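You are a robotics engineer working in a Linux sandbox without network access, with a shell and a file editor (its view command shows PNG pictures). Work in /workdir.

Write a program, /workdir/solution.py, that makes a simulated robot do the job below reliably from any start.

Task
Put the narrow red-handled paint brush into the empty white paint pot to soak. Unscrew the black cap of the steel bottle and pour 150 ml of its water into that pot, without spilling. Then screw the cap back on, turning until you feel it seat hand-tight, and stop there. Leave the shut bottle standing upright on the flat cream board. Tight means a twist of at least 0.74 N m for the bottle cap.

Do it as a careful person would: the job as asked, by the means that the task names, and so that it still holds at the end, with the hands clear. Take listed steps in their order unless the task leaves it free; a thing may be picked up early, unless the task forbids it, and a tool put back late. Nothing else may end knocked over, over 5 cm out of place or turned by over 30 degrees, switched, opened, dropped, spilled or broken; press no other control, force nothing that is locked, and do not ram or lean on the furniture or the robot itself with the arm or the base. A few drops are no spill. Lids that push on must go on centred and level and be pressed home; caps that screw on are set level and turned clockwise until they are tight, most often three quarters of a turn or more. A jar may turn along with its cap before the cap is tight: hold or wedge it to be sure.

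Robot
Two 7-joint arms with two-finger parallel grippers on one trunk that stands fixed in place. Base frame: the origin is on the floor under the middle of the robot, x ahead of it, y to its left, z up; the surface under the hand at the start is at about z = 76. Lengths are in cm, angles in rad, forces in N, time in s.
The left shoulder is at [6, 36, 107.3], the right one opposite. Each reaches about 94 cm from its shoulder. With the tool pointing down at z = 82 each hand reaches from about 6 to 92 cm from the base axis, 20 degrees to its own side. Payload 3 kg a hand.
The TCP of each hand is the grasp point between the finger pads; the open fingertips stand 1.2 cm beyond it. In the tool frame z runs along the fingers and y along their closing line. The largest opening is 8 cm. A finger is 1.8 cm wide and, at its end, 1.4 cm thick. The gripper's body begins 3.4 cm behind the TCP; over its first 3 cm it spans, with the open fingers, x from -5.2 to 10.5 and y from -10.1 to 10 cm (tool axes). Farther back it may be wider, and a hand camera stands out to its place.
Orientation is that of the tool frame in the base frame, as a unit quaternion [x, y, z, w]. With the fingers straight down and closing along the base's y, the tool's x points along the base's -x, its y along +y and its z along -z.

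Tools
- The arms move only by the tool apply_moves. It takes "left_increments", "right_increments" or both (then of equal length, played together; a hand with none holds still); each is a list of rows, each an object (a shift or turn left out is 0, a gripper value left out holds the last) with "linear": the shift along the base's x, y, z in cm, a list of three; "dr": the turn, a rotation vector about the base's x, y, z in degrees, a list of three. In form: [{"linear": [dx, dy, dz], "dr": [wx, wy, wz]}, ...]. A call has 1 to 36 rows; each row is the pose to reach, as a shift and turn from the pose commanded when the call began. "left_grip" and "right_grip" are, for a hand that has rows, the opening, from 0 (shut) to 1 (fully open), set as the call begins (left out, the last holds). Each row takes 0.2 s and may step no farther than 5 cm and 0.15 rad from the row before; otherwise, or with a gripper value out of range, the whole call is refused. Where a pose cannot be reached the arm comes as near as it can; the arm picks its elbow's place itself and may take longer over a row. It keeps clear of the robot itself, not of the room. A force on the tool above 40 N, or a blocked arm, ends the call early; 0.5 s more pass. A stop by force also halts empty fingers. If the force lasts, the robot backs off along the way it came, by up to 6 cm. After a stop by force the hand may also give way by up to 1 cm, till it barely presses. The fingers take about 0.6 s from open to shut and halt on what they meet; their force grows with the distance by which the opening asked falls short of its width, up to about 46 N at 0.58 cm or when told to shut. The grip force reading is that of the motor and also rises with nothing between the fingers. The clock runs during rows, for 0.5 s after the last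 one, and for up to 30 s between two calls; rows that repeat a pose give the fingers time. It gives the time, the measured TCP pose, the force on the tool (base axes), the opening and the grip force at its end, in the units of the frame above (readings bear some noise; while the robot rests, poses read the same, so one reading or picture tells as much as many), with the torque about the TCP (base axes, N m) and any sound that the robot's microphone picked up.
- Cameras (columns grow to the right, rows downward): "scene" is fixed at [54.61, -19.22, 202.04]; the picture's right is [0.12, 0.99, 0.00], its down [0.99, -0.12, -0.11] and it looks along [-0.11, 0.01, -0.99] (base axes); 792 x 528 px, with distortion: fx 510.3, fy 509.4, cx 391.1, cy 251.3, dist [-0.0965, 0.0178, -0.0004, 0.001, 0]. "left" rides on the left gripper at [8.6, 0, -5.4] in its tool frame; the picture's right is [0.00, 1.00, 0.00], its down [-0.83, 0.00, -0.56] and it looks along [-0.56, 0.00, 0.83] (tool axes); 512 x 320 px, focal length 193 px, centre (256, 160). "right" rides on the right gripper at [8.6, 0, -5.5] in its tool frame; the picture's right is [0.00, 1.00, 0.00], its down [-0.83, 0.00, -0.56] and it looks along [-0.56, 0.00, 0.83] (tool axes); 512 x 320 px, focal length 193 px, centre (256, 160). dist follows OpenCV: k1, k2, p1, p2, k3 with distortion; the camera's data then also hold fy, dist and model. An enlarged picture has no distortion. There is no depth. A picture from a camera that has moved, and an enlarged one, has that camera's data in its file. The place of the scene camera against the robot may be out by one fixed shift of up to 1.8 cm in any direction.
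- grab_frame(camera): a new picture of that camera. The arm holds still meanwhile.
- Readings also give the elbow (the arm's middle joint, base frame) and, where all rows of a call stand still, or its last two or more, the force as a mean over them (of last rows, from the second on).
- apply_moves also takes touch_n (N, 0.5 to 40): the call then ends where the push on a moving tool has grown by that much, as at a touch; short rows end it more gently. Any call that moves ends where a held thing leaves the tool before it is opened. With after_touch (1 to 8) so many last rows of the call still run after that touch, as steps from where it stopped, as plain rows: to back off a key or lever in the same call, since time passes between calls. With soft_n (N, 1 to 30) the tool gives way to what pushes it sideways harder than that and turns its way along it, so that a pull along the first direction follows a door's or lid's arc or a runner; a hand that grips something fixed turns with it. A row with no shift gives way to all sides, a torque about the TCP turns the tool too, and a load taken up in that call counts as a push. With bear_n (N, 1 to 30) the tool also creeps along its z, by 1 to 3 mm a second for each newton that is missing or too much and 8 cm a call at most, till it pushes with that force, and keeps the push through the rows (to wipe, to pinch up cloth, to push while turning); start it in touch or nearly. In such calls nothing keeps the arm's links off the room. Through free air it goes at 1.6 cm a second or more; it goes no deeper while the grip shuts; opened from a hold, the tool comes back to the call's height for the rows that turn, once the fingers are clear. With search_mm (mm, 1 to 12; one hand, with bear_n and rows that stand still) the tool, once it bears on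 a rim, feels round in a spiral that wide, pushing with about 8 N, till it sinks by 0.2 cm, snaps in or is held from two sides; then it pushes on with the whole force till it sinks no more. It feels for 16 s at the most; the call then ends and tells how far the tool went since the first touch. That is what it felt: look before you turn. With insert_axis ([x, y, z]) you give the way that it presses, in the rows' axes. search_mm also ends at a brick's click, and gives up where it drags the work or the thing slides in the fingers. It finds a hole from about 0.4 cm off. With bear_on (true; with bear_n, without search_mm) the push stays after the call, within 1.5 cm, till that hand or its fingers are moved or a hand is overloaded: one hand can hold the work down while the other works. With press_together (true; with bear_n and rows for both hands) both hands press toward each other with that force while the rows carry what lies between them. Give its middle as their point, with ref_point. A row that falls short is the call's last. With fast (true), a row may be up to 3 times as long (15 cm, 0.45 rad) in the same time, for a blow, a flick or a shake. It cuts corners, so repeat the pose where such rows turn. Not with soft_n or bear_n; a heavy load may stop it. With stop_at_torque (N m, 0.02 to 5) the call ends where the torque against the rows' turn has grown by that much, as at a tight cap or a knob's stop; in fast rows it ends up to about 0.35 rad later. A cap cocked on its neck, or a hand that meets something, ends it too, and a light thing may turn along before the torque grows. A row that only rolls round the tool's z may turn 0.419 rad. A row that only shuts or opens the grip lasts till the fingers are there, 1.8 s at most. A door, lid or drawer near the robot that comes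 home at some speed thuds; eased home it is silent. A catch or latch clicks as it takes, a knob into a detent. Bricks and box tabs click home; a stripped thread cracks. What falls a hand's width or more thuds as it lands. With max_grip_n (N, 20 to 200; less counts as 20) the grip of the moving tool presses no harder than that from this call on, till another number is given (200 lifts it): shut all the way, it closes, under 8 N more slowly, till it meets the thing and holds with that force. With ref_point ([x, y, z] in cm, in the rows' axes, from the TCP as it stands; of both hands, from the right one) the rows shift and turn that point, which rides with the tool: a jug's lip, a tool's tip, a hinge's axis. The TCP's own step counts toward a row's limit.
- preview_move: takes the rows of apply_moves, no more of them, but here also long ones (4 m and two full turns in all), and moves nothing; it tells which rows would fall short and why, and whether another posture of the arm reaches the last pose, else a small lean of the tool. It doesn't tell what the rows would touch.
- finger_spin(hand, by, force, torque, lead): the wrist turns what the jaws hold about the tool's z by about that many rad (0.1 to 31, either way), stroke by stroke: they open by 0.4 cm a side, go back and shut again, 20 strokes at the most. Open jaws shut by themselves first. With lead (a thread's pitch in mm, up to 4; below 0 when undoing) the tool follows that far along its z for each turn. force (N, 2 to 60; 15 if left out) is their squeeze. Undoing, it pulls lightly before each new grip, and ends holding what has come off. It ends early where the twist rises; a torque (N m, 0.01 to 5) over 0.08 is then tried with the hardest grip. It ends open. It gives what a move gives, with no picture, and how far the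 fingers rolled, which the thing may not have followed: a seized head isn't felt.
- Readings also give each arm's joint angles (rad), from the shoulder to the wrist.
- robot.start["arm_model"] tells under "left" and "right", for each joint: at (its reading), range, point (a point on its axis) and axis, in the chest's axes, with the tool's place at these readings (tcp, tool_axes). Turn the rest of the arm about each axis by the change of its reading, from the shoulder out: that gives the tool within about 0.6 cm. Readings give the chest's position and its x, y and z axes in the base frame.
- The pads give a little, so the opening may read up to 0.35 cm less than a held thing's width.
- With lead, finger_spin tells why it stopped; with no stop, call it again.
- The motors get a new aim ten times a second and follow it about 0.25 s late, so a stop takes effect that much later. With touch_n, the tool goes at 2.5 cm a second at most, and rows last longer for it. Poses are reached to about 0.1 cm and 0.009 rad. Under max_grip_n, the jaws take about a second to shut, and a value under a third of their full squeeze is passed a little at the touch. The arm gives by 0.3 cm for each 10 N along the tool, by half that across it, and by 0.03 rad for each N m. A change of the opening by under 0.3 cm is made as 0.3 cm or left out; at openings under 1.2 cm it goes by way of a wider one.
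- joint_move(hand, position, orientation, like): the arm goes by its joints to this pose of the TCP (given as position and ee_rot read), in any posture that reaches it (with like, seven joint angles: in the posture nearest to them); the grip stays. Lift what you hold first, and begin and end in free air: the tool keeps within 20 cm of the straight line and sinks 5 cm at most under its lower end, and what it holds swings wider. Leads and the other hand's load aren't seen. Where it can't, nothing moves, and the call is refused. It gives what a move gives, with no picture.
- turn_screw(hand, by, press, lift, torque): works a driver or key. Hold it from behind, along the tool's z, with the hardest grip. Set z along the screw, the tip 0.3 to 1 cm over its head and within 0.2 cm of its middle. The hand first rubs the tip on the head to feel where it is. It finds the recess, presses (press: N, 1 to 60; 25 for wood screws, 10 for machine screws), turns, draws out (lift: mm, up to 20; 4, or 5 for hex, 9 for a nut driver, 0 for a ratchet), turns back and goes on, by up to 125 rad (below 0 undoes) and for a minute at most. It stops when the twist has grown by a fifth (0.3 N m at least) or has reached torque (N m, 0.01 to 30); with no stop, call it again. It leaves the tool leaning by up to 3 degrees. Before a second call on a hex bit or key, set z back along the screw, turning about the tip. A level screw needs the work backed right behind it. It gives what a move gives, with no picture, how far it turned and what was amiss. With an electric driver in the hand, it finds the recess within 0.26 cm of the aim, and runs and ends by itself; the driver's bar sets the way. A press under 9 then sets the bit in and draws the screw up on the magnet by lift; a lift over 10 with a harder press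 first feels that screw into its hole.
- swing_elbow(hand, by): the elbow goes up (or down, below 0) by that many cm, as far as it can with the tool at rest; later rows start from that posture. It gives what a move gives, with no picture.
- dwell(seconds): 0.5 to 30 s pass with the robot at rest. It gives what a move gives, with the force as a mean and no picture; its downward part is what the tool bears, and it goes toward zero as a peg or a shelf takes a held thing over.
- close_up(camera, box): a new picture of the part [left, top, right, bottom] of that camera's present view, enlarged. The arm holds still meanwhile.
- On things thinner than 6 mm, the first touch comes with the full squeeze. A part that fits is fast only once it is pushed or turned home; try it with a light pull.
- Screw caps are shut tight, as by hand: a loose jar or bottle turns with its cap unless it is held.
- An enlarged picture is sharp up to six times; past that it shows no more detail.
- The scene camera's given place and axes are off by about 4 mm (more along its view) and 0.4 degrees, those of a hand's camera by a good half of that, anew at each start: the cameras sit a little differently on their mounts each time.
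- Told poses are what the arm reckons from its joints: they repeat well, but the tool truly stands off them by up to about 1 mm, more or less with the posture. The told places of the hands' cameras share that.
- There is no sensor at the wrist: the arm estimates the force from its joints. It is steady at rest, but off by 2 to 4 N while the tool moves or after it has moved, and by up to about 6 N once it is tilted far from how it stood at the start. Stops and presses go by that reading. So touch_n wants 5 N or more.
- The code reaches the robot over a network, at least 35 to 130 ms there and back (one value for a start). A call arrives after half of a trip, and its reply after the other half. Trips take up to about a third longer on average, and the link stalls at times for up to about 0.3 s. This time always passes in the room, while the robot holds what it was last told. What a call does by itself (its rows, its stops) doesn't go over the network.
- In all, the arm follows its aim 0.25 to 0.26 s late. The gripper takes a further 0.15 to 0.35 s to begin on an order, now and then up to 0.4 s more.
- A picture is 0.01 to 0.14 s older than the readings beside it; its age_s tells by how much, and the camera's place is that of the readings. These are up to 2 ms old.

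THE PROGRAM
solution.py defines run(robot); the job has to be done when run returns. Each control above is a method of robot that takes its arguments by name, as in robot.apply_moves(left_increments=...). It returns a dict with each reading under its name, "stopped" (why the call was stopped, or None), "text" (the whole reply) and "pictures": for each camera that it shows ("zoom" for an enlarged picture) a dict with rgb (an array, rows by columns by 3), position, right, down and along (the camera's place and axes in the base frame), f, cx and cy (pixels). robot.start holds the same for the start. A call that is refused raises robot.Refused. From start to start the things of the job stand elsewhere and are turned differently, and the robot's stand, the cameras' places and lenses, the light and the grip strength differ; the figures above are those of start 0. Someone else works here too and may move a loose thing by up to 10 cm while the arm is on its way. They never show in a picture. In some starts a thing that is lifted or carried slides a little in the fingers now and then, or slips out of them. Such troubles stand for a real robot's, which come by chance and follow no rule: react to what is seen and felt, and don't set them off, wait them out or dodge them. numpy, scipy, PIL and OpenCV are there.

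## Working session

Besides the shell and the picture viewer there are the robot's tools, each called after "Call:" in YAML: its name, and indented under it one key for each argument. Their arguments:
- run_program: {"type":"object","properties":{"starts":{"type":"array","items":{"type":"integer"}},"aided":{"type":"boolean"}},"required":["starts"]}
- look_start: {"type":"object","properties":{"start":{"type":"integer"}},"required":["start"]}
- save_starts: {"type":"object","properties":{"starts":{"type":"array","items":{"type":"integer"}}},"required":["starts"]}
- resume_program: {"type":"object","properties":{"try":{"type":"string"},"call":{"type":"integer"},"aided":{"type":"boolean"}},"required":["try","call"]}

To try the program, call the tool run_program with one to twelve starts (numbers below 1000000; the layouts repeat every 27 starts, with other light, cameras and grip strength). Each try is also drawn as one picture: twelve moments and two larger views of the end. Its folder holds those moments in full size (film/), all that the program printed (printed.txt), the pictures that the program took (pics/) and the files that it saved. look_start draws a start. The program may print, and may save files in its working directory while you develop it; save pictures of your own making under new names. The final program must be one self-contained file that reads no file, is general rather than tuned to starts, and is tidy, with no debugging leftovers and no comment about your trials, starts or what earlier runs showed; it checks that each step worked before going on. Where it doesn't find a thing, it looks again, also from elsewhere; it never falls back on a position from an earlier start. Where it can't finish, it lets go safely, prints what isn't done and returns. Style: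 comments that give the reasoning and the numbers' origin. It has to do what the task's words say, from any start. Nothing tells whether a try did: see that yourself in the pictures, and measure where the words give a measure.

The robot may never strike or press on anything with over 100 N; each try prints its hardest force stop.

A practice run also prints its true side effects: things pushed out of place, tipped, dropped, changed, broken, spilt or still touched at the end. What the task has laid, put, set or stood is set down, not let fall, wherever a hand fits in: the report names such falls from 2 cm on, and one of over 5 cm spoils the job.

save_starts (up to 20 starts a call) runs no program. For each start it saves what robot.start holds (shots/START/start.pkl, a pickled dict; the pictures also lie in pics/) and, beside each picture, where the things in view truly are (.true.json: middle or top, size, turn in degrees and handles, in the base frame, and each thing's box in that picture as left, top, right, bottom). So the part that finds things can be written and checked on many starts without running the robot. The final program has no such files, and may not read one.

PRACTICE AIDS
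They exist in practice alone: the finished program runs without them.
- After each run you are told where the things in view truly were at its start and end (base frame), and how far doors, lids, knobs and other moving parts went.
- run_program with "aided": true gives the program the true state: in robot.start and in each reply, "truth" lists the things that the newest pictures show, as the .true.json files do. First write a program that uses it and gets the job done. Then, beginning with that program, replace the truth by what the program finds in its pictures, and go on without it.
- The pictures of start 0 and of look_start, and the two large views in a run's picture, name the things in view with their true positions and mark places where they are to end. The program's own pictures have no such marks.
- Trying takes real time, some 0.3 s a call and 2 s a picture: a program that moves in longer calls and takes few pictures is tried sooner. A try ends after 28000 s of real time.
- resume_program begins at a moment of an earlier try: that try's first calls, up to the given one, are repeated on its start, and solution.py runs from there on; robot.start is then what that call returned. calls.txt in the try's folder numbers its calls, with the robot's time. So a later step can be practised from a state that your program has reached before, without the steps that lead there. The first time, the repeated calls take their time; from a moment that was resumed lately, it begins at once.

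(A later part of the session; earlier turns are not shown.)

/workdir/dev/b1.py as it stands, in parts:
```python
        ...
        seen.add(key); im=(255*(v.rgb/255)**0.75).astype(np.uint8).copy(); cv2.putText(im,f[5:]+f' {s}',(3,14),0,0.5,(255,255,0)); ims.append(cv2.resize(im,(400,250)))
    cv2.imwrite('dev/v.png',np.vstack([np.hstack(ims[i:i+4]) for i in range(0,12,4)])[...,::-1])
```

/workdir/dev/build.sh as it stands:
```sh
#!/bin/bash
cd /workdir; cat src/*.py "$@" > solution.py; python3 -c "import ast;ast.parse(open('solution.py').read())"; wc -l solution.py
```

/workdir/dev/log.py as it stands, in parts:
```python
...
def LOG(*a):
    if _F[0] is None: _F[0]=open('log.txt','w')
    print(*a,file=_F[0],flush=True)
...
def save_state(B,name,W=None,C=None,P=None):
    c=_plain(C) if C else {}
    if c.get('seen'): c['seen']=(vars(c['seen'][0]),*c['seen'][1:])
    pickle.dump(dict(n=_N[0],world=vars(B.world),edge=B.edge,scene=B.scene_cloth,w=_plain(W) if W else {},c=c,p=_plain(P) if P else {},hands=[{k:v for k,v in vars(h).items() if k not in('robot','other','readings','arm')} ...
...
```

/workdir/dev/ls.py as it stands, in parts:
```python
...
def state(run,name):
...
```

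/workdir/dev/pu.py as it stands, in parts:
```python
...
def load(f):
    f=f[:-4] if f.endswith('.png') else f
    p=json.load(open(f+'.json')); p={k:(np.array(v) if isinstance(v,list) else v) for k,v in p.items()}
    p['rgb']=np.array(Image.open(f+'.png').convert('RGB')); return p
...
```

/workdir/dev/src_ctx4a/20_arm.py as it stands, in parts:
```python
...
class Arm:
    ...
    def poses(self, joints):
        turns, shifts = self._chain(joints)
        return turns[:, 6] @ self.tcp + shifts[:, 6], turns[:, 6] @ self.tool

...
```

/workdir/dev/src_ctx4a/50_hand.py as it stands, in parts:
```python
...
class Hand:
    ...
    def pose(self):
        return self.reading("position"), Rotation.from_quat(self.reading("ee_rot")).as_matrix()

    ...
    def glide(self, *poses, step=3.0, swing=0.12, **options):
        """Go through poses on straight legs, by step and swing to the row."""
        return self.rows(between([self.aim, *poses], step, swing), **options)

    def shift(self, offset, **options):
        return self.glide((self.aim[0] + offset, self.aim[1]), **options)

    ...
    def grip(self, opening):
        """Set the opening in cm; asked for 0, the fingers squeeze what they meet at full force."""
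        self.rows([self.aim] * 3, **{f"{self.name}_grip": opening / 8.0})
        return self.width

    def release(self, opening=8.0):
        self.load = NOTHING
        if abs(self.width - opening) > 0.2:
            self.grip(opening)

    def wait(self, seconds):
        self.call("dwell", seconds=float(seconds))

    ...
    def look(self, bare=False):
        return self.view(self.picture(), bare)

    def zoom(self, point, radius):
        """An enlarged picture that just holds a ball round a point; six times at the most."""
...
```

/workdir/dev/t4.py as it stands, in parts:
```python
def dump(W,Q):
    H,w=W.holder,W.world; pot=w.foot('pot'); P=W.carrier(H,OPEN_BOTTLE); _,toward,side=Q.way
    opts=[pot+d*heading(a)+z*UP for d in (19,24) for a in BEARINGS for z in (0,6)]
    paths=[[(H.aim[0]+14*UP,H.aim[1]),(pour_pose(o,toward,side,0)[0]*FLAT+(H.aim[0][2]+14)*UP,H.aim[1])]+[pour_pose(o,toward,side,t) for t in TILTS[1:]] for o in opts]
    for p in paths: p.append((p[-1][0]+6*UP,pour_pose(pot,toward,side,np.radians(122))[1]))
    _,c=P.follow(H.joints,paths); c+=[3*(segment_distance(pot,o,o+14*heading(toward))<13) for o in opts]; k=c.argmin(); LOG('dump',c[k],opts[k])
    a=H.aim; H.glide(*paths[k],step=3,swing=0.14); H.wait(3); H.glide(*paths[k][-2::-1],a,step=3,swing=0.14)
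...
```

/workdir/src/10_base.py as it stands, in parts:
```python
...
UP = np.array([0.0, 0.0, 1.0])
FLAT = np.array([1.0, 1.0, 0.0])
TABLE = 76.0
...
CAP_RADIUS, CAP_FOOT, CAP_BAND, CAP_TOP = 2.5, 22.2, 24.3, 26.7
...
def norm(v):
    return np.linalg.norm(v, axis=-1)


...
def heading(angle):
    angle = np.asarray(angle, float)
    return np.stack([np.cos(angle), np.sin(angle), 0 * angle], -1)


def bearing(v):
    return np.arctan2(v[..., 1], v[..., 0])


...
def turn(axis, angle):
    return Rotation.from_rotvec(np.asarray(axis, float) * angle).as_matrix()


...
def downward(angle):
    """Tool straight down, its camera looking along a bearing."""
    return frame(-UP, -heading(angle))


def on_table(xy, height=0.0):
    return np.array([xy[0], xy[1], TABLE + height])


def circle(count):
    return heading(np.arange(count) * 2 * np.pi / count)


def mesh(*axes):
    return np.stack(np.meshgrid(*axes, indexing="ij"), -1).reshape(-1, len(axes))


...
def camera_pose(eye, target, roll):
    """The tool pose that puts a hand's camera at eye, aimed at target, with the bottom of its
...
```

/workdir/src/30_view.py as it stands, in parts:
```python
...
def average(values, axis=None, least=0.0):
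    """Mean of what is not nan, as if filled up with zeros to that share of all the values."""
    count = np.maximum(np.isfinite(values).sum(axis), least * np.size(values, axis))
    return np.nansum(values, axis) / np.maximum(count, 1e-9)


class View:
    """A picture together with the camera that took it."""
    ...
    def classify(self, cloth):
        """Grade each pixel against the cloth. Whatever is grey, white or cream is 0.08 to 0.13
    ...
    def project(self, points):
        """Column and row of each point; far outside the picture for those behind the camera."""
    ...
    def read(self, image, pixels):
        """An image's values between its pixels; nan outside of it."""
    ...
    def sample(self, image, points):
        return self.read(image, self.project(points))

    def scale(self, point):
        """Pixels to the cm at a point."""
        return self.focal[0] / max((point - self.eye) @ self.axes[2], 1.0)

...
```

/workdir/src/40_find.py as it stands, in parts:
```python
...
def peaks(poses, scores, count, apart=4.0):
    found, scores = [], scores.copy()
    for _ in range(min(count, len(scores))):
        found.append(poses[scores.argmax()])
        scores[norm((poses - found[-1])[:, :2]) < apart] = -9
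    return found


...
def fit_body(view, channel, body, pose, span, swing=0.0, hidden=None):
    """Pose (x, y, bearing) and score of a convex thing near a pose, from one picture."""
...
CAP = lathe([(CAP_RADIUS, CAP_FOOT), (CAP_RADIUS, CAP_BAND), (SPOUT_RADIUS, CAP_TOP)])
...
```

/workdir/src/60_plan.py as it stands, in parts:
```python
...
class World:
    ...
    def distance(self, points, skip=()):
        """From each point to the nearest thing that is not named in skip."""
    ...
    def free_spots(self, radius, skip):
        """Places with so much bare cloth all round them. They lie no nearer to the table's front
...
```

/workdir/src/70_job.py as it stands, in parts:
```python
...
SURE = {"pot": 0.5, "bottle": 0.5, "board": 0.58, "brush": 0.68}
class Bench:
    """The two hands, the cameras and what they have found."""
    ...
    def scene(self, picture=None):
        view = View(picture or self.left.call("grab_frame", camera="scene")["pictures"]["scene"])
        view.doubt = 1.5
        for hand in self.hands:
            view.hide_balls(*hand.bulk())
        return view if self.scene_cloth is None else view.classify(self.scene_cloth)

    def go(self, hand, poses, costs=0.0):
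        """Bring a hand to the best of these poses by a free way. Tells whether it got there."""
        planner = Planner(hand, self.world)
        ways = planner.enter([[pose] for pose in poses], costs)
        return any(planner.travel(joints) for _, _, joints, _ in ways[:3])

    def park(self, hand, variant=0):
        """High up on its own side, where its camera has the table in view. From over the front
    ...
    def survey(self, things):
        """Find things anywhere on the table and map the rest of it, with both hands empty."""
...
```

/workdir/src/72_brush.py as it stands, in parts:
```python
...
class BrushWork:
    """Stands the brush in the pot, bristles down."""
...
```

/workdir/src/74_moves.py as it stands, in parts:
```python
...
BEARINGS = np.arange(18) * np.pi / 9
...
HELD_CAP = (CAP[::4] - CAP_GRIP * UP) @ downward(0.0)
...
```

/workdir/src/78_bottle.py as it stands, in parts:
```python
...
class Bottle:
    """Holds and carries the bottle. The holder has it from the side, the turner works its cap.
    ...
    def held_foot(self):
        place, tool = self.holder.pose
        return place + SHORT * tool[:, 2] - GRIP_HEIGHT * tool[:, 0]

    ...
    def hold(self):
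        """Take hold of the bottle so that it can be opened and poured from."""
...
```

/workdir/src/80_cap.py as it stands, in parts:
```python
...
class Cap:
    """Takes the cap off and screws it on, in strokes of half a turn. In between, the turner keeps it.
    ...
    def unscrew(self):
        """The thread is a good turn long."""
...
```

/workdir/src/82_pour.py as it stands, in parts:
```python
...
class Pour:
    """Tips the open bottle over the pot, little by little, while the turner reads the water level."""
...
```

```bash
cd /workdir
cat > dev/d1.py <<'E'
def run(robot):
    B=Bench(robot); W=Bottle(B); C=Cap(W); P=Pour(W); B.survey(list(SURE)); BrushWork(B).run(); W.hold(); C.unscrew()
    save_state(B,'open',W,C,P); H=W.turner; w=B.world; rnd=np.random.default_rng(int(w.poses['pot'][0]*100)); data=[]
    def keep(v): d=dict(vars(v)); return {k:(x.astype(np.uint8) if k=='rgb' else x) for k,x in d.items() if k not in('light','green','warm','red','solid','pale','dark')}
    for i in range(9):
        spots=w.free_spots(8.0,()); hb=W.held_foot()
        spots=spots[(norm(spots-hb)>18)&(spots[:,0]>B.edge+18)&(np.abs(norm((spots-H.arm.shoulder)[:,:2])-55)<15)&((spots[:,1]-hb[1])*H.arm.side>0)]
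        if not len(spots): LOG('no spots'); break
        s=spots[rnd.integers(len(spots))]
        if not B.go(H,[(s+rnd.uniform(24,32)*UP,downward(a)@turn([0,1,0],rnd.uniform(-0.7,0.3))) for a in rnd.uniform(-1.5,1.5,6)]): LOG('no go'); continue
        at=H.pose[0]; H.release(); H.wait(3); B.park(H)
        vs=[H.look(),B.scene()]; t=dict(TRUE['bottle cap']); c=np.array(t['centre']); LOG('DROP',i,at,t)
        ok=B.go(H,[camera_pose(c+22*UP-3*heading(a),c,a) for a in BEARINGS])
        if ok:
            vs+=[H.look(),H.zoom(c,6.0)]; a=bearing(-H.pose[1][:,0])
            if B.go(H,[(c+12*UP,downward(a+d)) for d in (0,0.5,-0.5,1,-1)],[0,.2,.2,.4,.4]): vs+=[H.look(),H.zoom(c,6.0)]
        t=dict(TRUE['bottle cap']); c=np.array(t['centre']); LOG('REST',t)
        data.append(dict(views=[keep(v) for v in vs],truth=t,at=at,cloth=H.cloth,scene=B.scene_cloth)); pickle.dump(data,open('drops.pkl','wb'))
        if not ok or c[2]<75: break
        for k in range(3):
            H.glide((on_table(c,2.0),H.aim[1]),step=0.6,touch_n=8.0); wd=H.grip(0.0); H.shift(10*UP,step=2)
            if H.width>1: break
            H.release(); H.look(); c=np.array(TRUE['bottle cap']['centre']); H.glide((c+12*UP,turn(UP,0.6)@H.aim[1]))
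        else: break
        H.load=HELD_CAP
E
dev/build.sh dev/log.py dev/d1.py
```

```text
2345 solution.py
```

Call:
run_program:
  starts: [70,65,68,72]
  aided: true

```text
start 70: the program ran to its end; ended at 379 s after 246 calls; force stops 0; side effects: flask is still touched; flask/cap is still touched; flask/cap was dropped, not set down; picture: runs/034_start70/film.png
truly, at the start (base frame, cm): narrow paint brush middle [35.5, 41.5, 76.7], turned -35.0 degrees; paint pot middle [34.4, 14.5, 82.0], turned -161.0 degrees; steel bottle middle [59.1, -6.0, 87.9], turned -166.0 degrees; sample board middle [59.6, -30.7, 76.6], turned -179.0 degrees; bottle cap middle [58.5, -6.2, 100.5], turned -166.0 degrees; tin lid middle [54.0, 53.0, 88.8], turned -75.0 degrees; navy paint tin middle [54.0, 53.0, 82.2], turned -75.0 degrees
truly, at the end (base frame, cm): narrow paint brush middle [35.3, 16.5, 84.6], turned -119.0 degrees; paint pot middle [34.4, 14.5, 82.0], turned -160.0 degrees; steel bottle middle [59.0, -6.1, 87.9], turned -164.0 degrees; sample board middle [59.6, -30.7, 76.6], turned -179.0 degrees; bottle cap middle [50.3, 28.5, 87.5], turned 43.0 degrees; tin lid middle [54.0, 53.0, 88.8], turned -75.0 degrees; navy paint tin middle [54.0, 53.0, 82.2], turned -75.0 degrees; carrier bag middle [82.7, -23.2, 77.1]; lid middle [71.0, 54.0, 84.8], turned -80.0 degrees; wall filler tub middle [71.0, 54.0, 80.5], turned -80.0 degrees; wide paint brush middle [84.5, 29.7, 76.7], turned -86.0 degrees; pole grip middle [92.5, 30.0, 77.9], slid to -0.0 (shut 0.0, open 36.0)
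truly, parts that move: pole grip slides from 0 (shut) to 360 (open) mm: -0 at the start, -0 to -0 on the way, -0 at the end; pole locking collar turns from 0 (shut) to 90 (open) degrees: 0 at the start, 0 to 0 on the way, 0 at the end

start 65: the program ran to its end; ended at 380 s after 237 calls; force stops 0; side effects: flask is still touched; flask/cap is still touched; flask/cap was dropped, not set down; picture: runs/034_start65/film.png
truly, at the start (base frame, cm): narrow paint brush middle [38.7, 28.5, 76.7], turned -69.0 degrees; paint pot middle [51.0, 5.9, 82.0], turned -1.0 degrees; steel bottle middle [54.1, -10.1, 87.9], turned 69.0 degrees; sample board middle [45.3, -44.6, 76.6], turned 152.0 degrees; bottle cap middle [54.3, -9.5, 100.5], turned 69.0 degrees
truly, at the end (base frame, cm): narrow paint brush middle [52.6, 6.3, 84.6], turned -145.0 degrees; paint pot middle [50.8, 5.1, 82.0], turned 1.0 degrees; steel bottle middle [54.1, -10.0, 87.9], turned 80.0 degrees; sample board middle [45.3, -44.6, 76.6], turned 152.0 degrees; bottle cap middle [61.1, 20.5, 88.3], turned 73.0 degrees; wide paint brush middle [73.7, 24.6, 76.7], turned -86.0 degrees; tin lid middle [59.0, 48.0, 88.8], turned -75.0 degrees; navy paint tin middle [59.0, 48.0, 82.2], turned -75.0 degrees; lid middle [76.0, 49.0, 84.8], turned -80.0 degrees; wall filler tub middle [76.0, 49.0, 80.5], turned -80.0 degrees; pole grip middle [97.5, 25.0, 77.9], slid to -0.0 (shut 0.0, open 36.0); carrier bag middle [87.7, -28.2, 77.1]; extension pole middle [97.5, 40.0, 78.1], turned 0.0 degrees
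truly, parts that move: pole grip slides from 0 (shut) to 360 (open) mm: -0 at the start, -0 to -0 on the way, -0 at the end; pole locking collar turns from 0 (shut) to 90 (open) degrees: 0 at the start, 0 to 0 on the way, 0 at the end

start 68: the program ran to its end; ended at 382 s after 245 calls; force stops 0; side effects: flask is still touched; flask/cap is still touched; flask/cap was dropped, not set down; picture: runs/034_start68/film.png
truly, at the start (base frame, cm): narrow paint brush middle [28.1, -3.2, 76.7], turned -113.0 degrees; paint pot middle [39.6, 27.7, 82.0], turned 105.0 degrees; steel bottle middle [56.1, -6.8, 87.9], turned 63.0 degrees; sample board middle [52.1, -37.3, 76.6], turned -168.0 degrees; bottle cap middle [56.4, -6.2, 100.5], turned 63.0 degrees; tin lid middle [54.0, 48.0, 88.8], turned -75.0 degrees; wide paint brush middle [70.8, 24.6, 76.7], turned -86.0 degrees
truly, at the end (base frame, cm): narrow paint brush middle [39.7, 29.9, 84.6], turned -90.0 degrees; paint pot middle [39.6, 27.7, 82.0], turned 105.0 degrees; steel bottle middle [56.3, -7.0, 87.9], turned 67.0 degrees; sample board middle [52.1, -37.3, 76.6], turned -168.0 degrees; bottle cap middle [54.0, 15.7, 88.3], turned 142.0 degrees; wide paint brush middle [70.8, 24.6, 76.7], turned -86.0 degrees; tin lid middle [54.0, 48.0, 88.8], turned -75.0 degrees; navy paint tin middle [54.0, 48.0, 82.2], turned -75.0 degrees; carrier bag middle [82.7, -28.2, 77.1]; lid middle [71.0, 49.0, 84.8], turned -80.0 degrees; wall filler tub middle [71.0, 49.0, 80.5], turned -80.0 degrees; pole grip middle [92.5, 25.0, 77.9], slid to -0.0 (shut 0.0, open 36.0)
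truly, parts that move: pole grip slides from 0 (shut) to 360 (open) mm: -0 at the start, -0 to -0 on the way, -0 at the end; pole locking collar turns from 0 (shut) to 90 (open) degrees: 0 at the start, 0 to 0 on the way, 0 at the end

start 72: the program ran to its end; ended at 345 s after 223 calls; force stops 2, the hardest at 40 N; side effects: flask is still touched; flask/cap was dropped, not set down; picture: runs/034_start72/film.png
truly, at the start (base frame, cm): narrow paint brush middle [49.2, 27.7, 76.7], turned -104.0 degrees; paint pot middle [50.0, 5.2, 82.0], turned 172.0 degrees; steel bottle middle [64.2, -16.9, 87.9], turned -59.0 degrees; sample board middle [56.4, -46.5, 76.6], turned 127.0 degrees; bottle cap middle [64.5, -17.4, 100.5], turned -59.0 degrees
truly, at the end (base frame, cm): narrow paint brush middle [51.8, 6.3, 84.6], turned -149.0 degrees; paint pot middle [50.0, 5.2, 82.0], turned 172.0 degrees; steel bottle middle [64.7, -16.3, 88.0], turned -58.0 degrees; sample board middle [56.4, -46.5, 76.6], turned 127.0 degrees; bottle cap middle [73.8, -28.6, 78.3], turned 94.0 degrees; carrier bag middle [107.7, -28.2, 77.1]
```

```bash
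cd /workdir; for s in 70 65 68 72; do echo == $s; grep "^DROP\|^REST\|^no " runs/034_start$s/log.txt | cut -c1-230 | awk '/^DROP/{print $0} /^no/{print}' ; done | sed "s/'name': 'bottle cap', //"; grep -n "^REST" runs/034_start72/log.txt | tail -2 | cut -c1-300
```

```text
== 70
DROP 0 [ 58.22  32.   103.73] {'centre': [57.1, 31.5, 78.3], 'size': [6.4, 5.1, 4.6], 'yaw': 20.0, 'tilt': 0, 'foot_top_z': [76.0, 80.6]}
DROP 1 [ 70.26  27.94 105.53] {'centre': [70.5, 27.7, 78.3], 'size': [6.4, 5.1, 4.6], 'yaw': -7.0, 'tilt': 0, 'foot_top_z': [76.0, 80.6]}
DROP 2 [ 54.21  12.02 101.14] {'centre': [52.9, 9.1, 78.3], 'size': [6.4, 5.1, 4.6], 'yaw': -52.0, 'tilt': 0, 'foot_top_z': [76.0, 80.6]}
DROP 3 [ 46.2   28.02 105.4 ] {'centre': [50.6, 33.1, 78.3], 'size': [6.4, 5.1, 4.6], 'yaw': -134.0, 'tilt': 0, 'foot_top_z': [76.0, 80.6]}
DROP 4 [ 54.29  36.01 103.46] {'centre': [52.0, 34.7, 78.3], 'size': [6.4, 5.1, 4.6], 'yaw': -105.0, 'tilt': 0, 'foot_top_z': [76.0, 80.6]}
DROP 5 [ 50.28  24.04 102.83] {'centre': [52.9, 31.7, 78.3], 'size': [6.4, 5.1, 4.6], 'yaw': -111.0, 'tilt': 0, 'foot_top_z': [76.0, 80.6]}
DROP 6 [ 66.24  23.96 102.99] {'centre': [64.6, 36.0, 77.5], 'size': [6.4, 5.1, 4.6], 'yaw': -73.0, 'tilt': 125, 'foot_top_z': [72.9, 82.2]}
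DROP 7 [ 70.31  24.01 105.24] {'centre': [78.4, 24.0, 78.4], 'size': [6.4, 5.1, 4.6], 'yaw': -6.0, 'tilt': 125, 'foot_top_z': [74.3, 82.6]}
DROP 8 [ 46.25  28.07 105.44] {'centre': [50.4, 28.1, 77.5], 'size': [6.4, 5.1, 4.6], 'yaw': 43.0, 'tilt': 125, 'foot_top_z': [72.8, 82.2]}
== 65
DROP 0 [ 57.26  24.01 100.75] {'centre': [55.9, 22.0, 78.3], 'size': [6.4, 5.1, 4.6], 'yaw': -125.0, 'tilt': 0, 'foot_top_z': [76.0, 80.6]}
DROP 1 [ 49.25  32.04 101.51] {'centre': [53.5, 32.5, 78.3], 'size': [6.4, 5.1, 4.6], 'yaw': -156.0, 'tilt': 0, 'foot_top_z': [76.0, 80.6]}
DROP 2 [ 53.29  27.99 101.21] {'centre': [51.0, 28.0, 78.3], 'size': [6.4, 5.1, 4.6], 'yaw': -167.0, 'tilt': 0, 'foot_top_z': [76.0, 80.6]}
DROP 3 [ 61.26  28.   105.29] {'centre': [60.9, 26.5, 78.3], 'size': [6.4, 5.1, 4.6], 'yaw': -153.0, 'tilt': 0, 'foot_top_z': [76.0, 80.6]}
DROP 4 [ 57.24  31.99 100.15] {'centre': [57.2, 32.1, 78.3], 'size': [6.4, 5.1, 4.6], 'yaw': -165.0, 'tilt': 0, 'foot_top_z': [76.0, 80.6]}
DROP 5 [ 49.27  27.95 102.31] {'centre': [50.2, 29.2, 78.3], 'size': [6.4, 5.1, 4.6], 'yaw': 165.0, 'tilt': 0, 'foot_top_z': [76.0, 80.6]}
DROP 6 [ 61.23  19.98 102.93] {'centre': [61.5, 20.3, 78.3], 'size': [6.4, 5.1, 4.6], 'yaw': 102.0, 'tilt': 0, 'foot_top_z': [76.0, 80.6]}
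DROP 7 [ 57.27  32.   102.86] {'centre': [64.1, 31.5, 78.3], 'size': [6.4, 5.1, 4.6], 'yaw': 117.0, 'tilt': 0, 'foot_top_z': [76.0, 80.6]}
DROP 8 [ 61.27  19.97 101.17] {'centre': [61.3, 20.1, 78.3], 'size': [6.4, 5.1, 4.6], 'yaw': 73.0, 'tilt': 0, 'foot_top_z': [76.0, 80.6]}
== 68
DROP 0 [ 55.67  19.99 106.93] {'centre': [59.9, 21.0, 78.3], 'size': [6.4, 5.1, 4.6], 'yaw': -159.0, 'tilt': 0, 'foot_top_z': [76.0, 80.6]}
DROP 1 [ 39.65   7.99 107.93] {'centre': [39.9, 10.3, 78.3], 'size': [6.4, 5.1, 4.6], 'yaw': 176.0, 'tilt': 0, 'foot_top_z': [76.0, 80.6]}
DROP 2 [ 51.72  12.   101.85] {'centre': [51.7, 12.0, 78.3], 'size': [6.4, 5.1, 4.6], 'yaw': -172.0, 'tilt': 0, 'foot_top_z': [76.0, 80.6]}
DROP 3 [ 39.69   8.03 107.85] {'centre': [39.6, 8.1, 78.3], 'size': [6.4, 5.1, 4.6], 'yaw': -138.0, 'tilt': 0, 'foot_top_z': [76.0, 80.6]}
DROP 4 [ 39.69   4.02 101.97] {'centre': [43.1, 4.5, 78.3], 'size': [6.4, 5.1, 4.6], 'yaw': -169.0, 'tilt': 0, 'foot_top_z': [76.0, 80.6]}
DROP 5 [ 39.74   8.01 104.44] {'centre': [37.7, 8.1, 78.3], 'size': [6.4, 5.1, 4.6], 'yaw': 140.0, 'tilt': 0, 'foot_top_z': [76.0, 80.6]}
DROP 6 [ 39.69   8.05 100.79] {'centre': [41.3, 6.9, 78.3], 'size': [6.4, 5.1, 4.6], 'yaw': 128.0, 'tilt': 0, 'foot_top_z': [76.0, 80.6]}
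DROP 7 [ 55.73  16.03 104.95] {'centre': [54.7, 15.9, 78.3], 'size': [6.4, 5.1, 4.6], 'yaw': 167.0, 'tilt': 0, 'foot_top_z': [76.0, 80.6]}
DROP 8 [ 55.76  15.99 102.98] {'centre': [54.2, 15.2, 78.3], 'size': [6.4, 5.1, 4.6], 'yaw': 142.0, 'tilt': 0, 'foot_top_z': [76.0, 80.6]}
== 72
DROP 0 [ 73.93 -31.98 101.22] {'centre': [74.1, -31.4, 78.3], 'size': [6.4, 5.1, 4.6], 'yaw': 74.0, 'tilt': 0, 'foot_top_z': [76.0, 80.6]}
DROP 1 [ 73.95 -32.02 101.28] {'centre': [76.2, -33.0, 78.3], 'size': [6.4, 5.1, 4.6], 'yaw': 104.0, 'tilt': 0, 'foot_top_z': [76.0, 80.6]}
DROP 2 [ 73.99 -32.03 107.42] {'centre': [73.6, -35.5, 78.3], 'size': [6.4, 5.1, 4.6], 'yaw': 115.0, 'tilt': 0, 'foot_top_z': [76.0, 80.6]}
DROP 3 [ 73.94 -31.95 106.  ] {'centre': [88.2, -32.1, 78.3], 'size': [6.4, 5.1, 4.6], 'yaw': -168.0, 'tilt': 0, 'foot_top_z': [76.0, 80.6]}
DROP 4 [ 73.96 -31.96 102.31] {'centre': [73.0, -29.9, 78.3], 'size': [6.4, 5.1, 4.6], 'yaw': 90.0, 'tilt': 0, 'foot_top_z': [76.0, 80.6]}
DROP 5 [ 73.93 -31.97 105.73] {'centre': [73.4, -29.3, 78.3], 'size': [6.4, 5.1, 4.6], 'yaw': 92.0, 'tilt': 0, 'foot_top_z': [76.0, 80.6]}
243:REST {'name': 'bottle cap', 'centre': [73.0, -29.9, 78.3], 'size': [6.4, 5.1, 4.6], 'yaw': 90.0, 'tilt': 0, 'foot_top_z': [76.0, 80.6]}
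277:REST {'name': 'bottle cap', 'centre': [73.4, -29.3, 78.3], 'size': [6.4, 5.1, 4.6], 'yaw': 92.0, 'tilt': 0, 'foot_top_z': [76.0, 80.6]}
```

```bash
cd /workdir; grep -n "stopped" runs/034_start72/log.txt | grep -v "as was asked" | cut -c1-330; echo; sed -n '275,300p' runs/034_start72/log.txt | cut -c1-200; echo; grep -n "stopped" runs/034_start65/log.txt | cut -c1-140,200-300 | tail -12
cat > dev/d2.py <<'E'
exec(open('/workdir/dev/ls.py').read())
def mk(d,cloth):
    v=View.__new__(View); vars(v).update(d); v.rgb=v.rgb.astype(np.float32); return v.classify(cloth)
def drops(run):
    for D in pickle.load(open(run+'/drops.pkl','rb')):
        D['views']=[mk(d,D['scene'] if i==1 else D['cloth']) for i,d in enumerate(D['views'])]; yield D
E
python3 - <<'E'
exec(open('/workdir/dev/d2.py').read())
rows=[]
for run,ks in(('runs/034_start70',(0,6,7,8)),('runs/034_start72',(3,))):
  for i,D in enumerate(drops(run)):
    if i not in ks: continue
    c=np.array(D['truth']['centre']); row=[]
    for j,v in enumerate(D['views']):
        if j in(2,4): continue
        u=v.project(c); r=max(int(v.scale(c)*7),20)
        im=cv2.getRectSubPix(v.rgb.astype(np.uint8),(2*r,2*r),tuple(map(float,u))); row.append(cv2.resize(im,(200,200)))
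        if j in (1,3):
            im=cv2.getRectSubPix(np.nan_to_num(v.dark*255).astype(np.uint8),(2*r,2*r),tuple(map(float,u))); row.append(cv2.resize(im,(200,200))[...,None].repeat(3,2))
    while len(row)<6: row.append(np.zeros((200,200,3),np.uint8))
    rows.append(np.hstack(row))
cv2.imwrite('dev/v.png',(255*(np.vstack(rows)[...,::-1]/255.)**0.7).astype(np.uint8))
E
```

```text
244:#174 apply t266.7 R682 r [73.61, -30.17, 82.6] F [0.4, 0.5, 0.7] M [-0.04, 0.21, 0.0] w 8.0 q [0.23, 0.71, -0.16, 1.7, 0.17, 0.73, 1.54] {'touch_n': 8.0} !! the right forearm leant on something, up to 44 N hardest press of base, trunk or arm so far: 38 N stopped in row 17 (right hand): the arm was blocked; the commanded pose
250:#180 apply t278.4 R710 r [73.57, -30.0, 82.27] F [-0.9, 1.5, 0.4] M [-0.22, 0.14, -0.05] w 8.0 q [0.15, 0.71, -0.07, 1.71, 0.1, 0.7, 0.99] {'touch_n': 8.0} !! the right forearm leant on something, up to 46 N hardest press of base, trunk or arm so far: 46 N stopped in row 17 (right hand): the arm was blocked; the commanded po
257:#187 apply t291.4 R743 r [73.12, -29.76, 81.84] F [-0.6, -0.2, -1.7] M [0.06, 0.1, 0.07] w 1.05 q [0.07, 0.71, 0.02, 1.72, 0.03, 0.7, 0.42] {'right_grip': 0.0} !! the right forearm leant on something, up to 10 N hardest press of base, trunk or arm so far: 46 N stopped in row 1 (right hand): the force on the tool passed its l
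278:#206 apply t315.3 R805 r [74.06, -29.58, 82.95] F [-0.3, 1.4, 1.3] M [-0.24, 0.18, 0.02] w 7.98 q [0.24, 0.72, -0.16, 1.68, 0.17, 0.74, 1.55] {'touch_n': 8.0} !! the right forearm leant on something, up to 43 N hardest press of base, trunk or arm so far: 46 N stopped in row 16 (right hand): the arm was blocked; the commanded
284:#212 apply t327.0 R835 r [73.99, -29.34, 82.58] F [0.2, 0.5, 0.2] M [-0.11, 0.17, -0.09] w 7.96 q [0.16, 0.71, -0.07, 1.7, 0.1, 0.7, 1.0] {'touch_n': 8.0} !! the right forearm leant on something, up to 47 N hardest press of base, trunk or arm so far: 47 N stopped in row 17 (right hand): the arm was blocked; the commanded pos
291:#219 apply t340.3 R870 r [73.57, -29.28, 81.88] F [0.3, 0.3, 3.0] M [-0.06, 0.19, 0.13] w 0.0 q [0.08, 0.72, 0.02, 1.7, 0.03, 0.7, 0.43] {'right_grip': 0.0} !! hardest press of base, trunk or arm so far: 47 N stopped in row 1 (right hand): the force on the tool passed its limit at 40 N (the readings are from after the stop);

#204 pic right R795
#205 pic right R796
REST {'name': 'bottle cap', 'centre': [73.4, -29.3, 78.3], 'size': [6.4, 5.1, 4.6], 'yaw': 92.0, 'tilt': 0, 'foot_top_z': [76.0, 80.6]}
#206 apply t315.3 R805 r [74.06, -29.58, 82.95] F [-0.3, 1.4, 1.3] M [-0.24, 0.18, 0.02] w 7.98 q [0.24, 0.72, -0.16, 1.68, 0.17, 0.74, 1.55] {'touch_n': 8.0} !! the right forearm leant on something, 
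#207 apply t317.3 R810 r [74.02, -29.45, 82.96] F [0.0, 1.9, 0.4] M [-0.24, 0.12, 0.02] w 0.0 q [0.24, 0.72, -0.16, 1.68, 0.17, 0.74, 1.55] {'right_grip': 0.0} !! the right forearm leant on something,
#208 apply t319.0 R814 r [73.98, -29.53, 92.95] F [0.1, 0.0, -0.4] M [-0.01, 0.06, -0.11] w 0.0 q [0.26, 0.56, -0.19, 1.67, 0.13, 0.91, 1.57]  !! hardest press of base, trunk or arm so far: 46 N
#209 apply t320.9 R818 r [73.95, -29.52, 92.97] F [-0.1, -0.1, -0.1] M [0.0, 0.03, -0.1] w 7.96 q [0.26, 0.55, -0.19, 1.67, 0.13, 0.91, 1.57] {'right_grip': 1.0} !! hardest press of base, trunk or arm
#210 pic right R820
#211 apply t322.6 R824 r [73.36, -29.25, 90.3] F [0.8, 0.7, 0.5] M [0.0, 0.1, 0.17] w 7.96 q [0.17, 0.57, -0.08, 1.7, 0.08, 0.85, 1.0]  !! hardest press of base, trunk or arm so far: 46 N
#212 apply t327.0 R835 r [73.99, -29.34, 82.58] F [0.2, 0.5, 0.2] M [-0.11, 0.17, -0.09] w 7.96 q [0.16, 0.71, -0.07, 1.7, 0.1, 0.7, 1.0] {'touch_n': 8.0} !! the right forearm leant on something, up t
#213 apply t328.9 R840 r [73.96, -29.31, 82.63] F [0.0, 0.7, 0.3] M [-0.14, 0.14, -0.08] w 0.0 q [0.16, 0.71, -0.07, 1.7, 0.1, 0.7, 1.0] {'right_grip': 0.0} !! hardest press of base, trunk or arm so f
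#214 apply t330.5 R844 r [73.93, -29.3, 92.53] F [0.4, 0.2, 0.0] M [-0.03, -0.02, 0.02] w 0.0 q [0.17, 0.55, -0.09, 1.69, 0.08, 0.87, 1.01]  !! hardest press of base, trunk or arm so far: 47 N
#215 apply t332.3 R848 r [73.9, -29.3, 92.57] F [0.6, 0.3, 0.6] M [-0.05, 0.03, 0.04] w 8.0 q [0.17, 0.55, -0.09, 1.69, 0.08, 0.87, 1.01] {'right_grip': 1.0} !! hardest press of base, trunk or arm so 
#216 pic right R848
#217 apply t333.9 R853 r [73.43, -29.2, 90.26] F [-0.1, 2.1, 0.3] M [-0.32, -0.03, 0.09] w 8.0 q [0.07, 0.57, 0.02, 1.7, 0.03, 0.85, 0.44]  !! hardest press of base, trunk or arm so far: 47 N
#218 apply t338.6 R864 r [73.42, -29.33, 81.06] F [1.4, 0.6, 0.1] M [0.02, 0.16, 0.15] w 8.0 q [0.08, 0.73, 0.02, 1.7, 0.03, 0.7, 0.43] {'touch_n': 8.0} !! the right forearm leant on something, up to 
#219 apply t340.3 R870 r [73.57, -29.28, 81.88] F [0.3, 0.3, 3.0] M [-0.06, 0.19, 0.13] w 0.0 q [0.08, 0.72, 0.02, 1.7, 0.03, 0.7, 0.43] {'right_grip': 0.0} !! hardest press of base, trunk or arm so f
#220 apply t341.8 R874 r [73.58, -29.3, 91.82] F [0.1, 0.4, -0.1] M [-0.17, 0.15, -0.04] w 0.0 q [0.08, 0.55, 0.02, 1.7, 0.03, 0.87, 0.44]  !! hardest press of base, trunk or arm so far: 47 N
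#221 apply t343.6 R878 r [73.58, -29.3, 91.83] F [-0.3, 0.3, 0.5] M [-0.16, 0.1, -0.06] w 8.0 q [0.08, 0.55, 0.02, 1.7, 0.03, 0.87, 0.44] {'right_grip': 1.0} !! hardest press of base, trunk or arm so 
#222 pic right R879
#223 apply t345.2 R883 r [73.85, -28.68, 90.2] F [1.2, 1.3, 1.5] M [-0.34, 0.26, 0.04] w 8.0 q [-0.01, 0.6, 0.12, 1.67, -0.04, 0.88, -0.12]  !! hardest press of base, trunk or arm so far: 47 N

235:#167 apply t262.3 R689 l [57.22, 32.09, 84.64] F [-0.3, 0.6, -1.0] M [-0.01, -0.16, -0.02] w 7.98 q [0.16, 0.3, -0.08, 2.35, 0.05, 0.5, e force on the tool changed by as much as was asked; the commanded pose now lies on the row's line, a
```

View /workdir/dev/v.png

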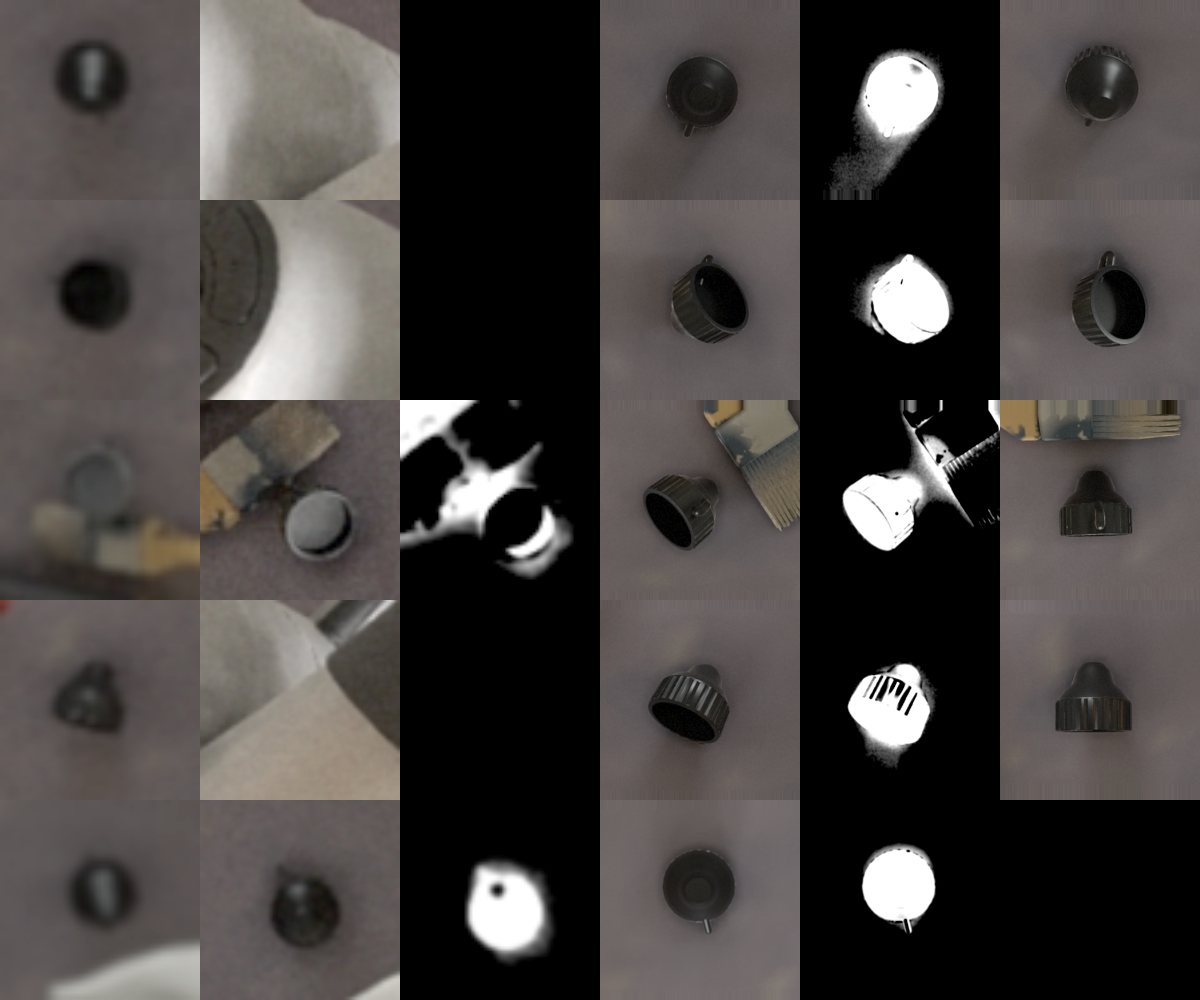

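```bash
cd /workdir; cat > src/79_fallen.py <<'E'
# --------------------------------------------------------------------- a cap that has fallen

CAP_MIDDLE = (CAP_FOOT + CAP_BAND) / 2
CAP_RESTS = np.radians([0, 90, 125])     # on its open end, on its band, on band and spout


def resting_cap(tilt):
    """Points on the cap as it rests tipped toward its own x, and the middle of its band."""
    points = (CAP - CAP_MIDDLE * UP) @ turn([0, 1, 0], tilt).T
    middle = -points[:, 2].min() * UP
    return points + middle, middle


def unlike(tones, ground):
    """The glossy cap is mostly darker than the ground, in places lighter, and less purple."""
    light, green, _ = np.moveaxis(tones - ground, -1, 0)
    return np.tanh(1.5 * np.abs(light) + 5 * np.maximum(green, 0))


def cap_likeness(view, places):
    """How much each place looks like a spot of the cap's size on even ground; nan if unseen."""
    ways = np.array([view.axes[0], view.axes[1]])
    middle, ring = (view.sample(view.tones(1.0), places[:, None] + 2 * UP + radius * circle(10)[:, :2] @ ways)
                    for radius in (1.3, 4.2))
    ground = np.median(np.where(np.isfinite(ring), ring, middle[:, :1]), 1, keepdims=True)
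    return unlike(middle, ground).mean(1) - average(unlike(ring, ground), 1)


def fit_fallen_cap(views, place):
    """Score, tilt and pose (x, y, bearing of the spout) of the cap near a place, from close-ups."""
    channels, fits = [], []
    for view in views:
        tones = view.tones(1.0)
        channels.append(unlike(tones, np.nanmedian(view.sample(tones, place + 5.5 * circle(36)), 0)))
    for tilt in CAP_RESTS:
        body = resting_cap(tilt)[0] + (place[2] - TABLE) * UP
        for angle in np.arange(0, 2 * np.pi, np.pi / 8) if tilt else [0.0]:
            poses, scores = map(np.array, zip(*[fit_body(view, channel, body, place * FLAT + angle * UP, 2.4)
                                                for view, channel in zip(views, channels)]))
            fits.append((scores.mean() - 0.1 * max(norm(poses[1] - poses[0]) - 0.5, 0), tilt, poses.mean(0)))
    return max(fits, key=lambda fit: fit[0]), fits


E
cat > dev/d3.py <<'E'
exec(open('/workdir/dev/d2.py').read())
for run in sorted(glob.glob('runs/034_*')):
  B,W=state(run,'open'); w=B.world
  for i,D in enumerate(drops(run)):
    c=np.array(D['truth']['centre']); V=D['views']
    places=mesh(np.arange(B.edge+2,100.0),np.arange(-70,70.0),[TABLE])
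    S=np.array([cap_likeness(v,places) for v in V[:2]])
    s=np.nan_to_num(S,nan=0.15); s=0.7*s.max(0)+0.3*s.min(0)-0.2*np.maximum(2.5-w.distance(places+3*UP),0)
    pk=peaks(np.column_stack([places[:,:2],s]),s,3,5)
    out=f"{run[-2:]} {i} tilt {D['truth']['tilt']} coarse "+' '.join(f'{norm((p-c)[:2]):.1f}/{p[2]:.2f}' for p in pk)
    if len(V)==6:
        t=time.time(); (sc,tilt,pose),fits=fit_fallen_cap([V[3],V[5]],on_table(min(pk,key=lambda p:norm((p-c)[:2]))))
        out+=f' | {sc:.2f} {np.degrees(tilt):.0f} {pose[:2]-c[:2]-(0 if tilt else -0.6*heading(np.radians(D["truth"]["yaw"]))[:2])} {np.degrees(pose[2]):.0f} '+str(np.array([max(f[0] for f in fits if f[1]==r) for r in CAP_RESTS]))+f' {time.time()-t:.1f}s'
    print(out,flush=True)
E
python3 dev/d3.py
```

```text
65 0 tilt 0 coarse 1.0/0.73 76.2/0.40 22.8/0.40 | 0.28 0 [0.04 0.03] 0 [0.28 0.16 0.2 ] 1.1s
65 1 tilt 0 coarse 0.7/0.75 33.6/0.42 85.5/0.41 | 0.28 0 [ 0.12 -0.02] 0 [0.28 0.16 0.19] 1.1s
65 2 tilt 0 coarse 1.0/0.71 30.1/0.41 80.5/0.41 | 0.27 0 [ 0.03 -0.03] 0 [0.27 0.16 0.18] 1.1s
65 3 tilt 0 coarse 0.5/0.73 26.5/0.43 82.1/0.40 | 0.30 0 [0.13 0.01] 0 [0.3  0.18 0.2 ] 1.1s
65 4 tilt 0 coarse 0.8/0.74 32.5/0.43 86.2/0.40 | 0.28 0 [-0.01  0.02] 0 [0.28 0.16 0.18] 1.2s
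65 5 tilt 0 coarse 1.8/0.74 31.5/0.43 81.5/0.41 | 0.29 0 [ 0.07 -0.01] 0 [0.29 0.18 0.18] 1.1s
65 6 tilt 0 coarse 0.6/0.72 20.3/0.41 76.6/0.40
65 7 tilt 0 coarse 1.0/0.69 32.6/0.42 87.6/0.40 | 0.26 0 [-0.   -0.06] 0 [0.26 0.15 0.2 ] 1.1s
65 8 tilt 0 coarse 1.3/0.71 20.1/0.41 76.4/0.40
68 0 tilt 0 coarse 1.1/0.66 58.0/0.36 73.0/0.36 | 0.33 0 [ 0.19 -0.04] 0 [0.33 0.17 0.2 ] 0.9s
68 1 tilt 0 coarse 2.1/0.68 59.6/0.37 51.0/0.35 | 0.28 0 [ 0.14 -0.03] 0 [0.28 0.16 0.18] 1.0s
68 2 tilt 0 coarse 1.3/0.69 61.3/0.37 49.5/0.34 | 0.29 0 [0.11 0.02] 0 [0.29 0.17 0.2 ] 1.0s
68 3 tilt 0 coarse 1.7/0.65 57.5/0.36 24.8/0.35 | 0.24 0 [0.09 0.06] 0 [0.24 0.17 0.17] 1.0s
68 4 tilt 0 coarse 2.9/0.64 53.6/0.38 44.4/0.35 | 0.31 0 [0.16 0.04] 0 [0.31 0.18 0.2 ] 1.0s
68 5 tilt 0 coarse 1.3/0.65 57.7/0.37 49.9/0.36 | 0.26 0 [ 0.14 -0.01] 0 [0.26 0.16 0.18] 1.1s
68 6 tilt 0 coarse 1.7/0.65 56.1/0.37 47.3/0.36 | 0.26 0 [ 0.15 -0.02] 0 [0.26 0.15 0.18] 1.1s
68 7 tilt 0 coarse 1.6/0.69 65.5/0.37 53.1/0.35 | 0.30 0 [ 0.15 -0.04] 0 [0.3  0.19 0.19] 1.1s
68 8 tilt 0 coarse 0.8/0.68 64.7/0.36 16.6/0.35 | 0.28 0 [ 0.15 -0.03] 0 [0.28 0.17 0.18] 1.1s
70 0 tilt 0 coarse 1.2/0.58 73.8/0.39 22.7/0.38 | 0.27 0 [ 0.07 -0.01] 0 [0.27 0.17 0.2 ] 0.6s
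70 1 tilt 0 coarse 0.9/0.62 30.3/0.39 72.4/0.37 | 0.29 0 [0.08 0.23] 0 [0.29 0.14 0.19] 0.6s
70 2 tilt 0 coarse 2.1/0.58 9.7/0.39 50.1/0.37 | 0.29 0 [0.02 0.02] 0 [0.29 0.15 0.19] 1.1s
70 3 tilt 0 coarse 0.4/0.56 21.2/0.38 76.6/0.36 | 0.22 0 [ 0.01 -0.02] 0 [0.22 0.14 0.15] 0.7s
70 4 tilt 0 coarse 0.3/0.59 75.7/0.40 23.1/0.38 | 0.26 0 [0.1  0.08] 0 [0.26 0.11 0.17] 0.7s
70 5 tilt 0 coarse 0.3/0.57 20.7/0.38 75.9/0.38 | 0.23 0 [ 0.09 -0.04] 0 [0.23 0.13 0.17] 0.6s
70 6 tilt 125 coarse 1.6/0.70 30.9/0.39 84.0/0.37 | 0.27 125 [-0.81 -0.08] 45 [0.21 0.19 0.27] 0.6s
70 7 tilt 125 coarse 2.6/0.42 70.5/0.39 36.1/0.39 | 0.26 125 [-1.66  0.19] 0 [0.08 0.18 0.26] 0.6s
70 8 tilt 125 coarse 0.4/0.60 16.4/0.40 71.1/0.36 | 0.22 125 [ 0.49 -0.45] 180 [0.15 0.19 0.22] 0.6s
72 0 tilt 0 coarse 1.1/0.81 13.8/0.35 29.1/0.34 | 0.29 0 [0.07 0.19] 0 [0.29 0.15 0.2 ] 0.6s
72 1 tilt 0 coarse 0.8/0.79 12.7/0.38 30.8/0.35 | 0.27 0 [0.22 0.22] 0 [0.27 0.15 0.2 ] 0.6s
72 2 tilt 0 coarse 1.5/0.63 9.6/0.36 15.8/0.33 | 0.23 0 [0.18 0.2 ] 0 [0.23 0.11 0.16] 0.6s
72 3 tilt 0 coarse 0.8/0.76 20.7/0.37 42.8/0.34
72 4 tilt 0 coarse 1.0/0.80 15.1/0.38 26.5/0.35 | 0.30 0 [0.11 0.2 ] 0 [0.3  0.16 0.22] 0.6s
72 5 tilt 0 coarse 0.9/0.82 15.8/0.38 29.1/0.33 | 0.31 0 [0.14 0.17] 0 [0.31 0.17 0.24] 0.6s
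```

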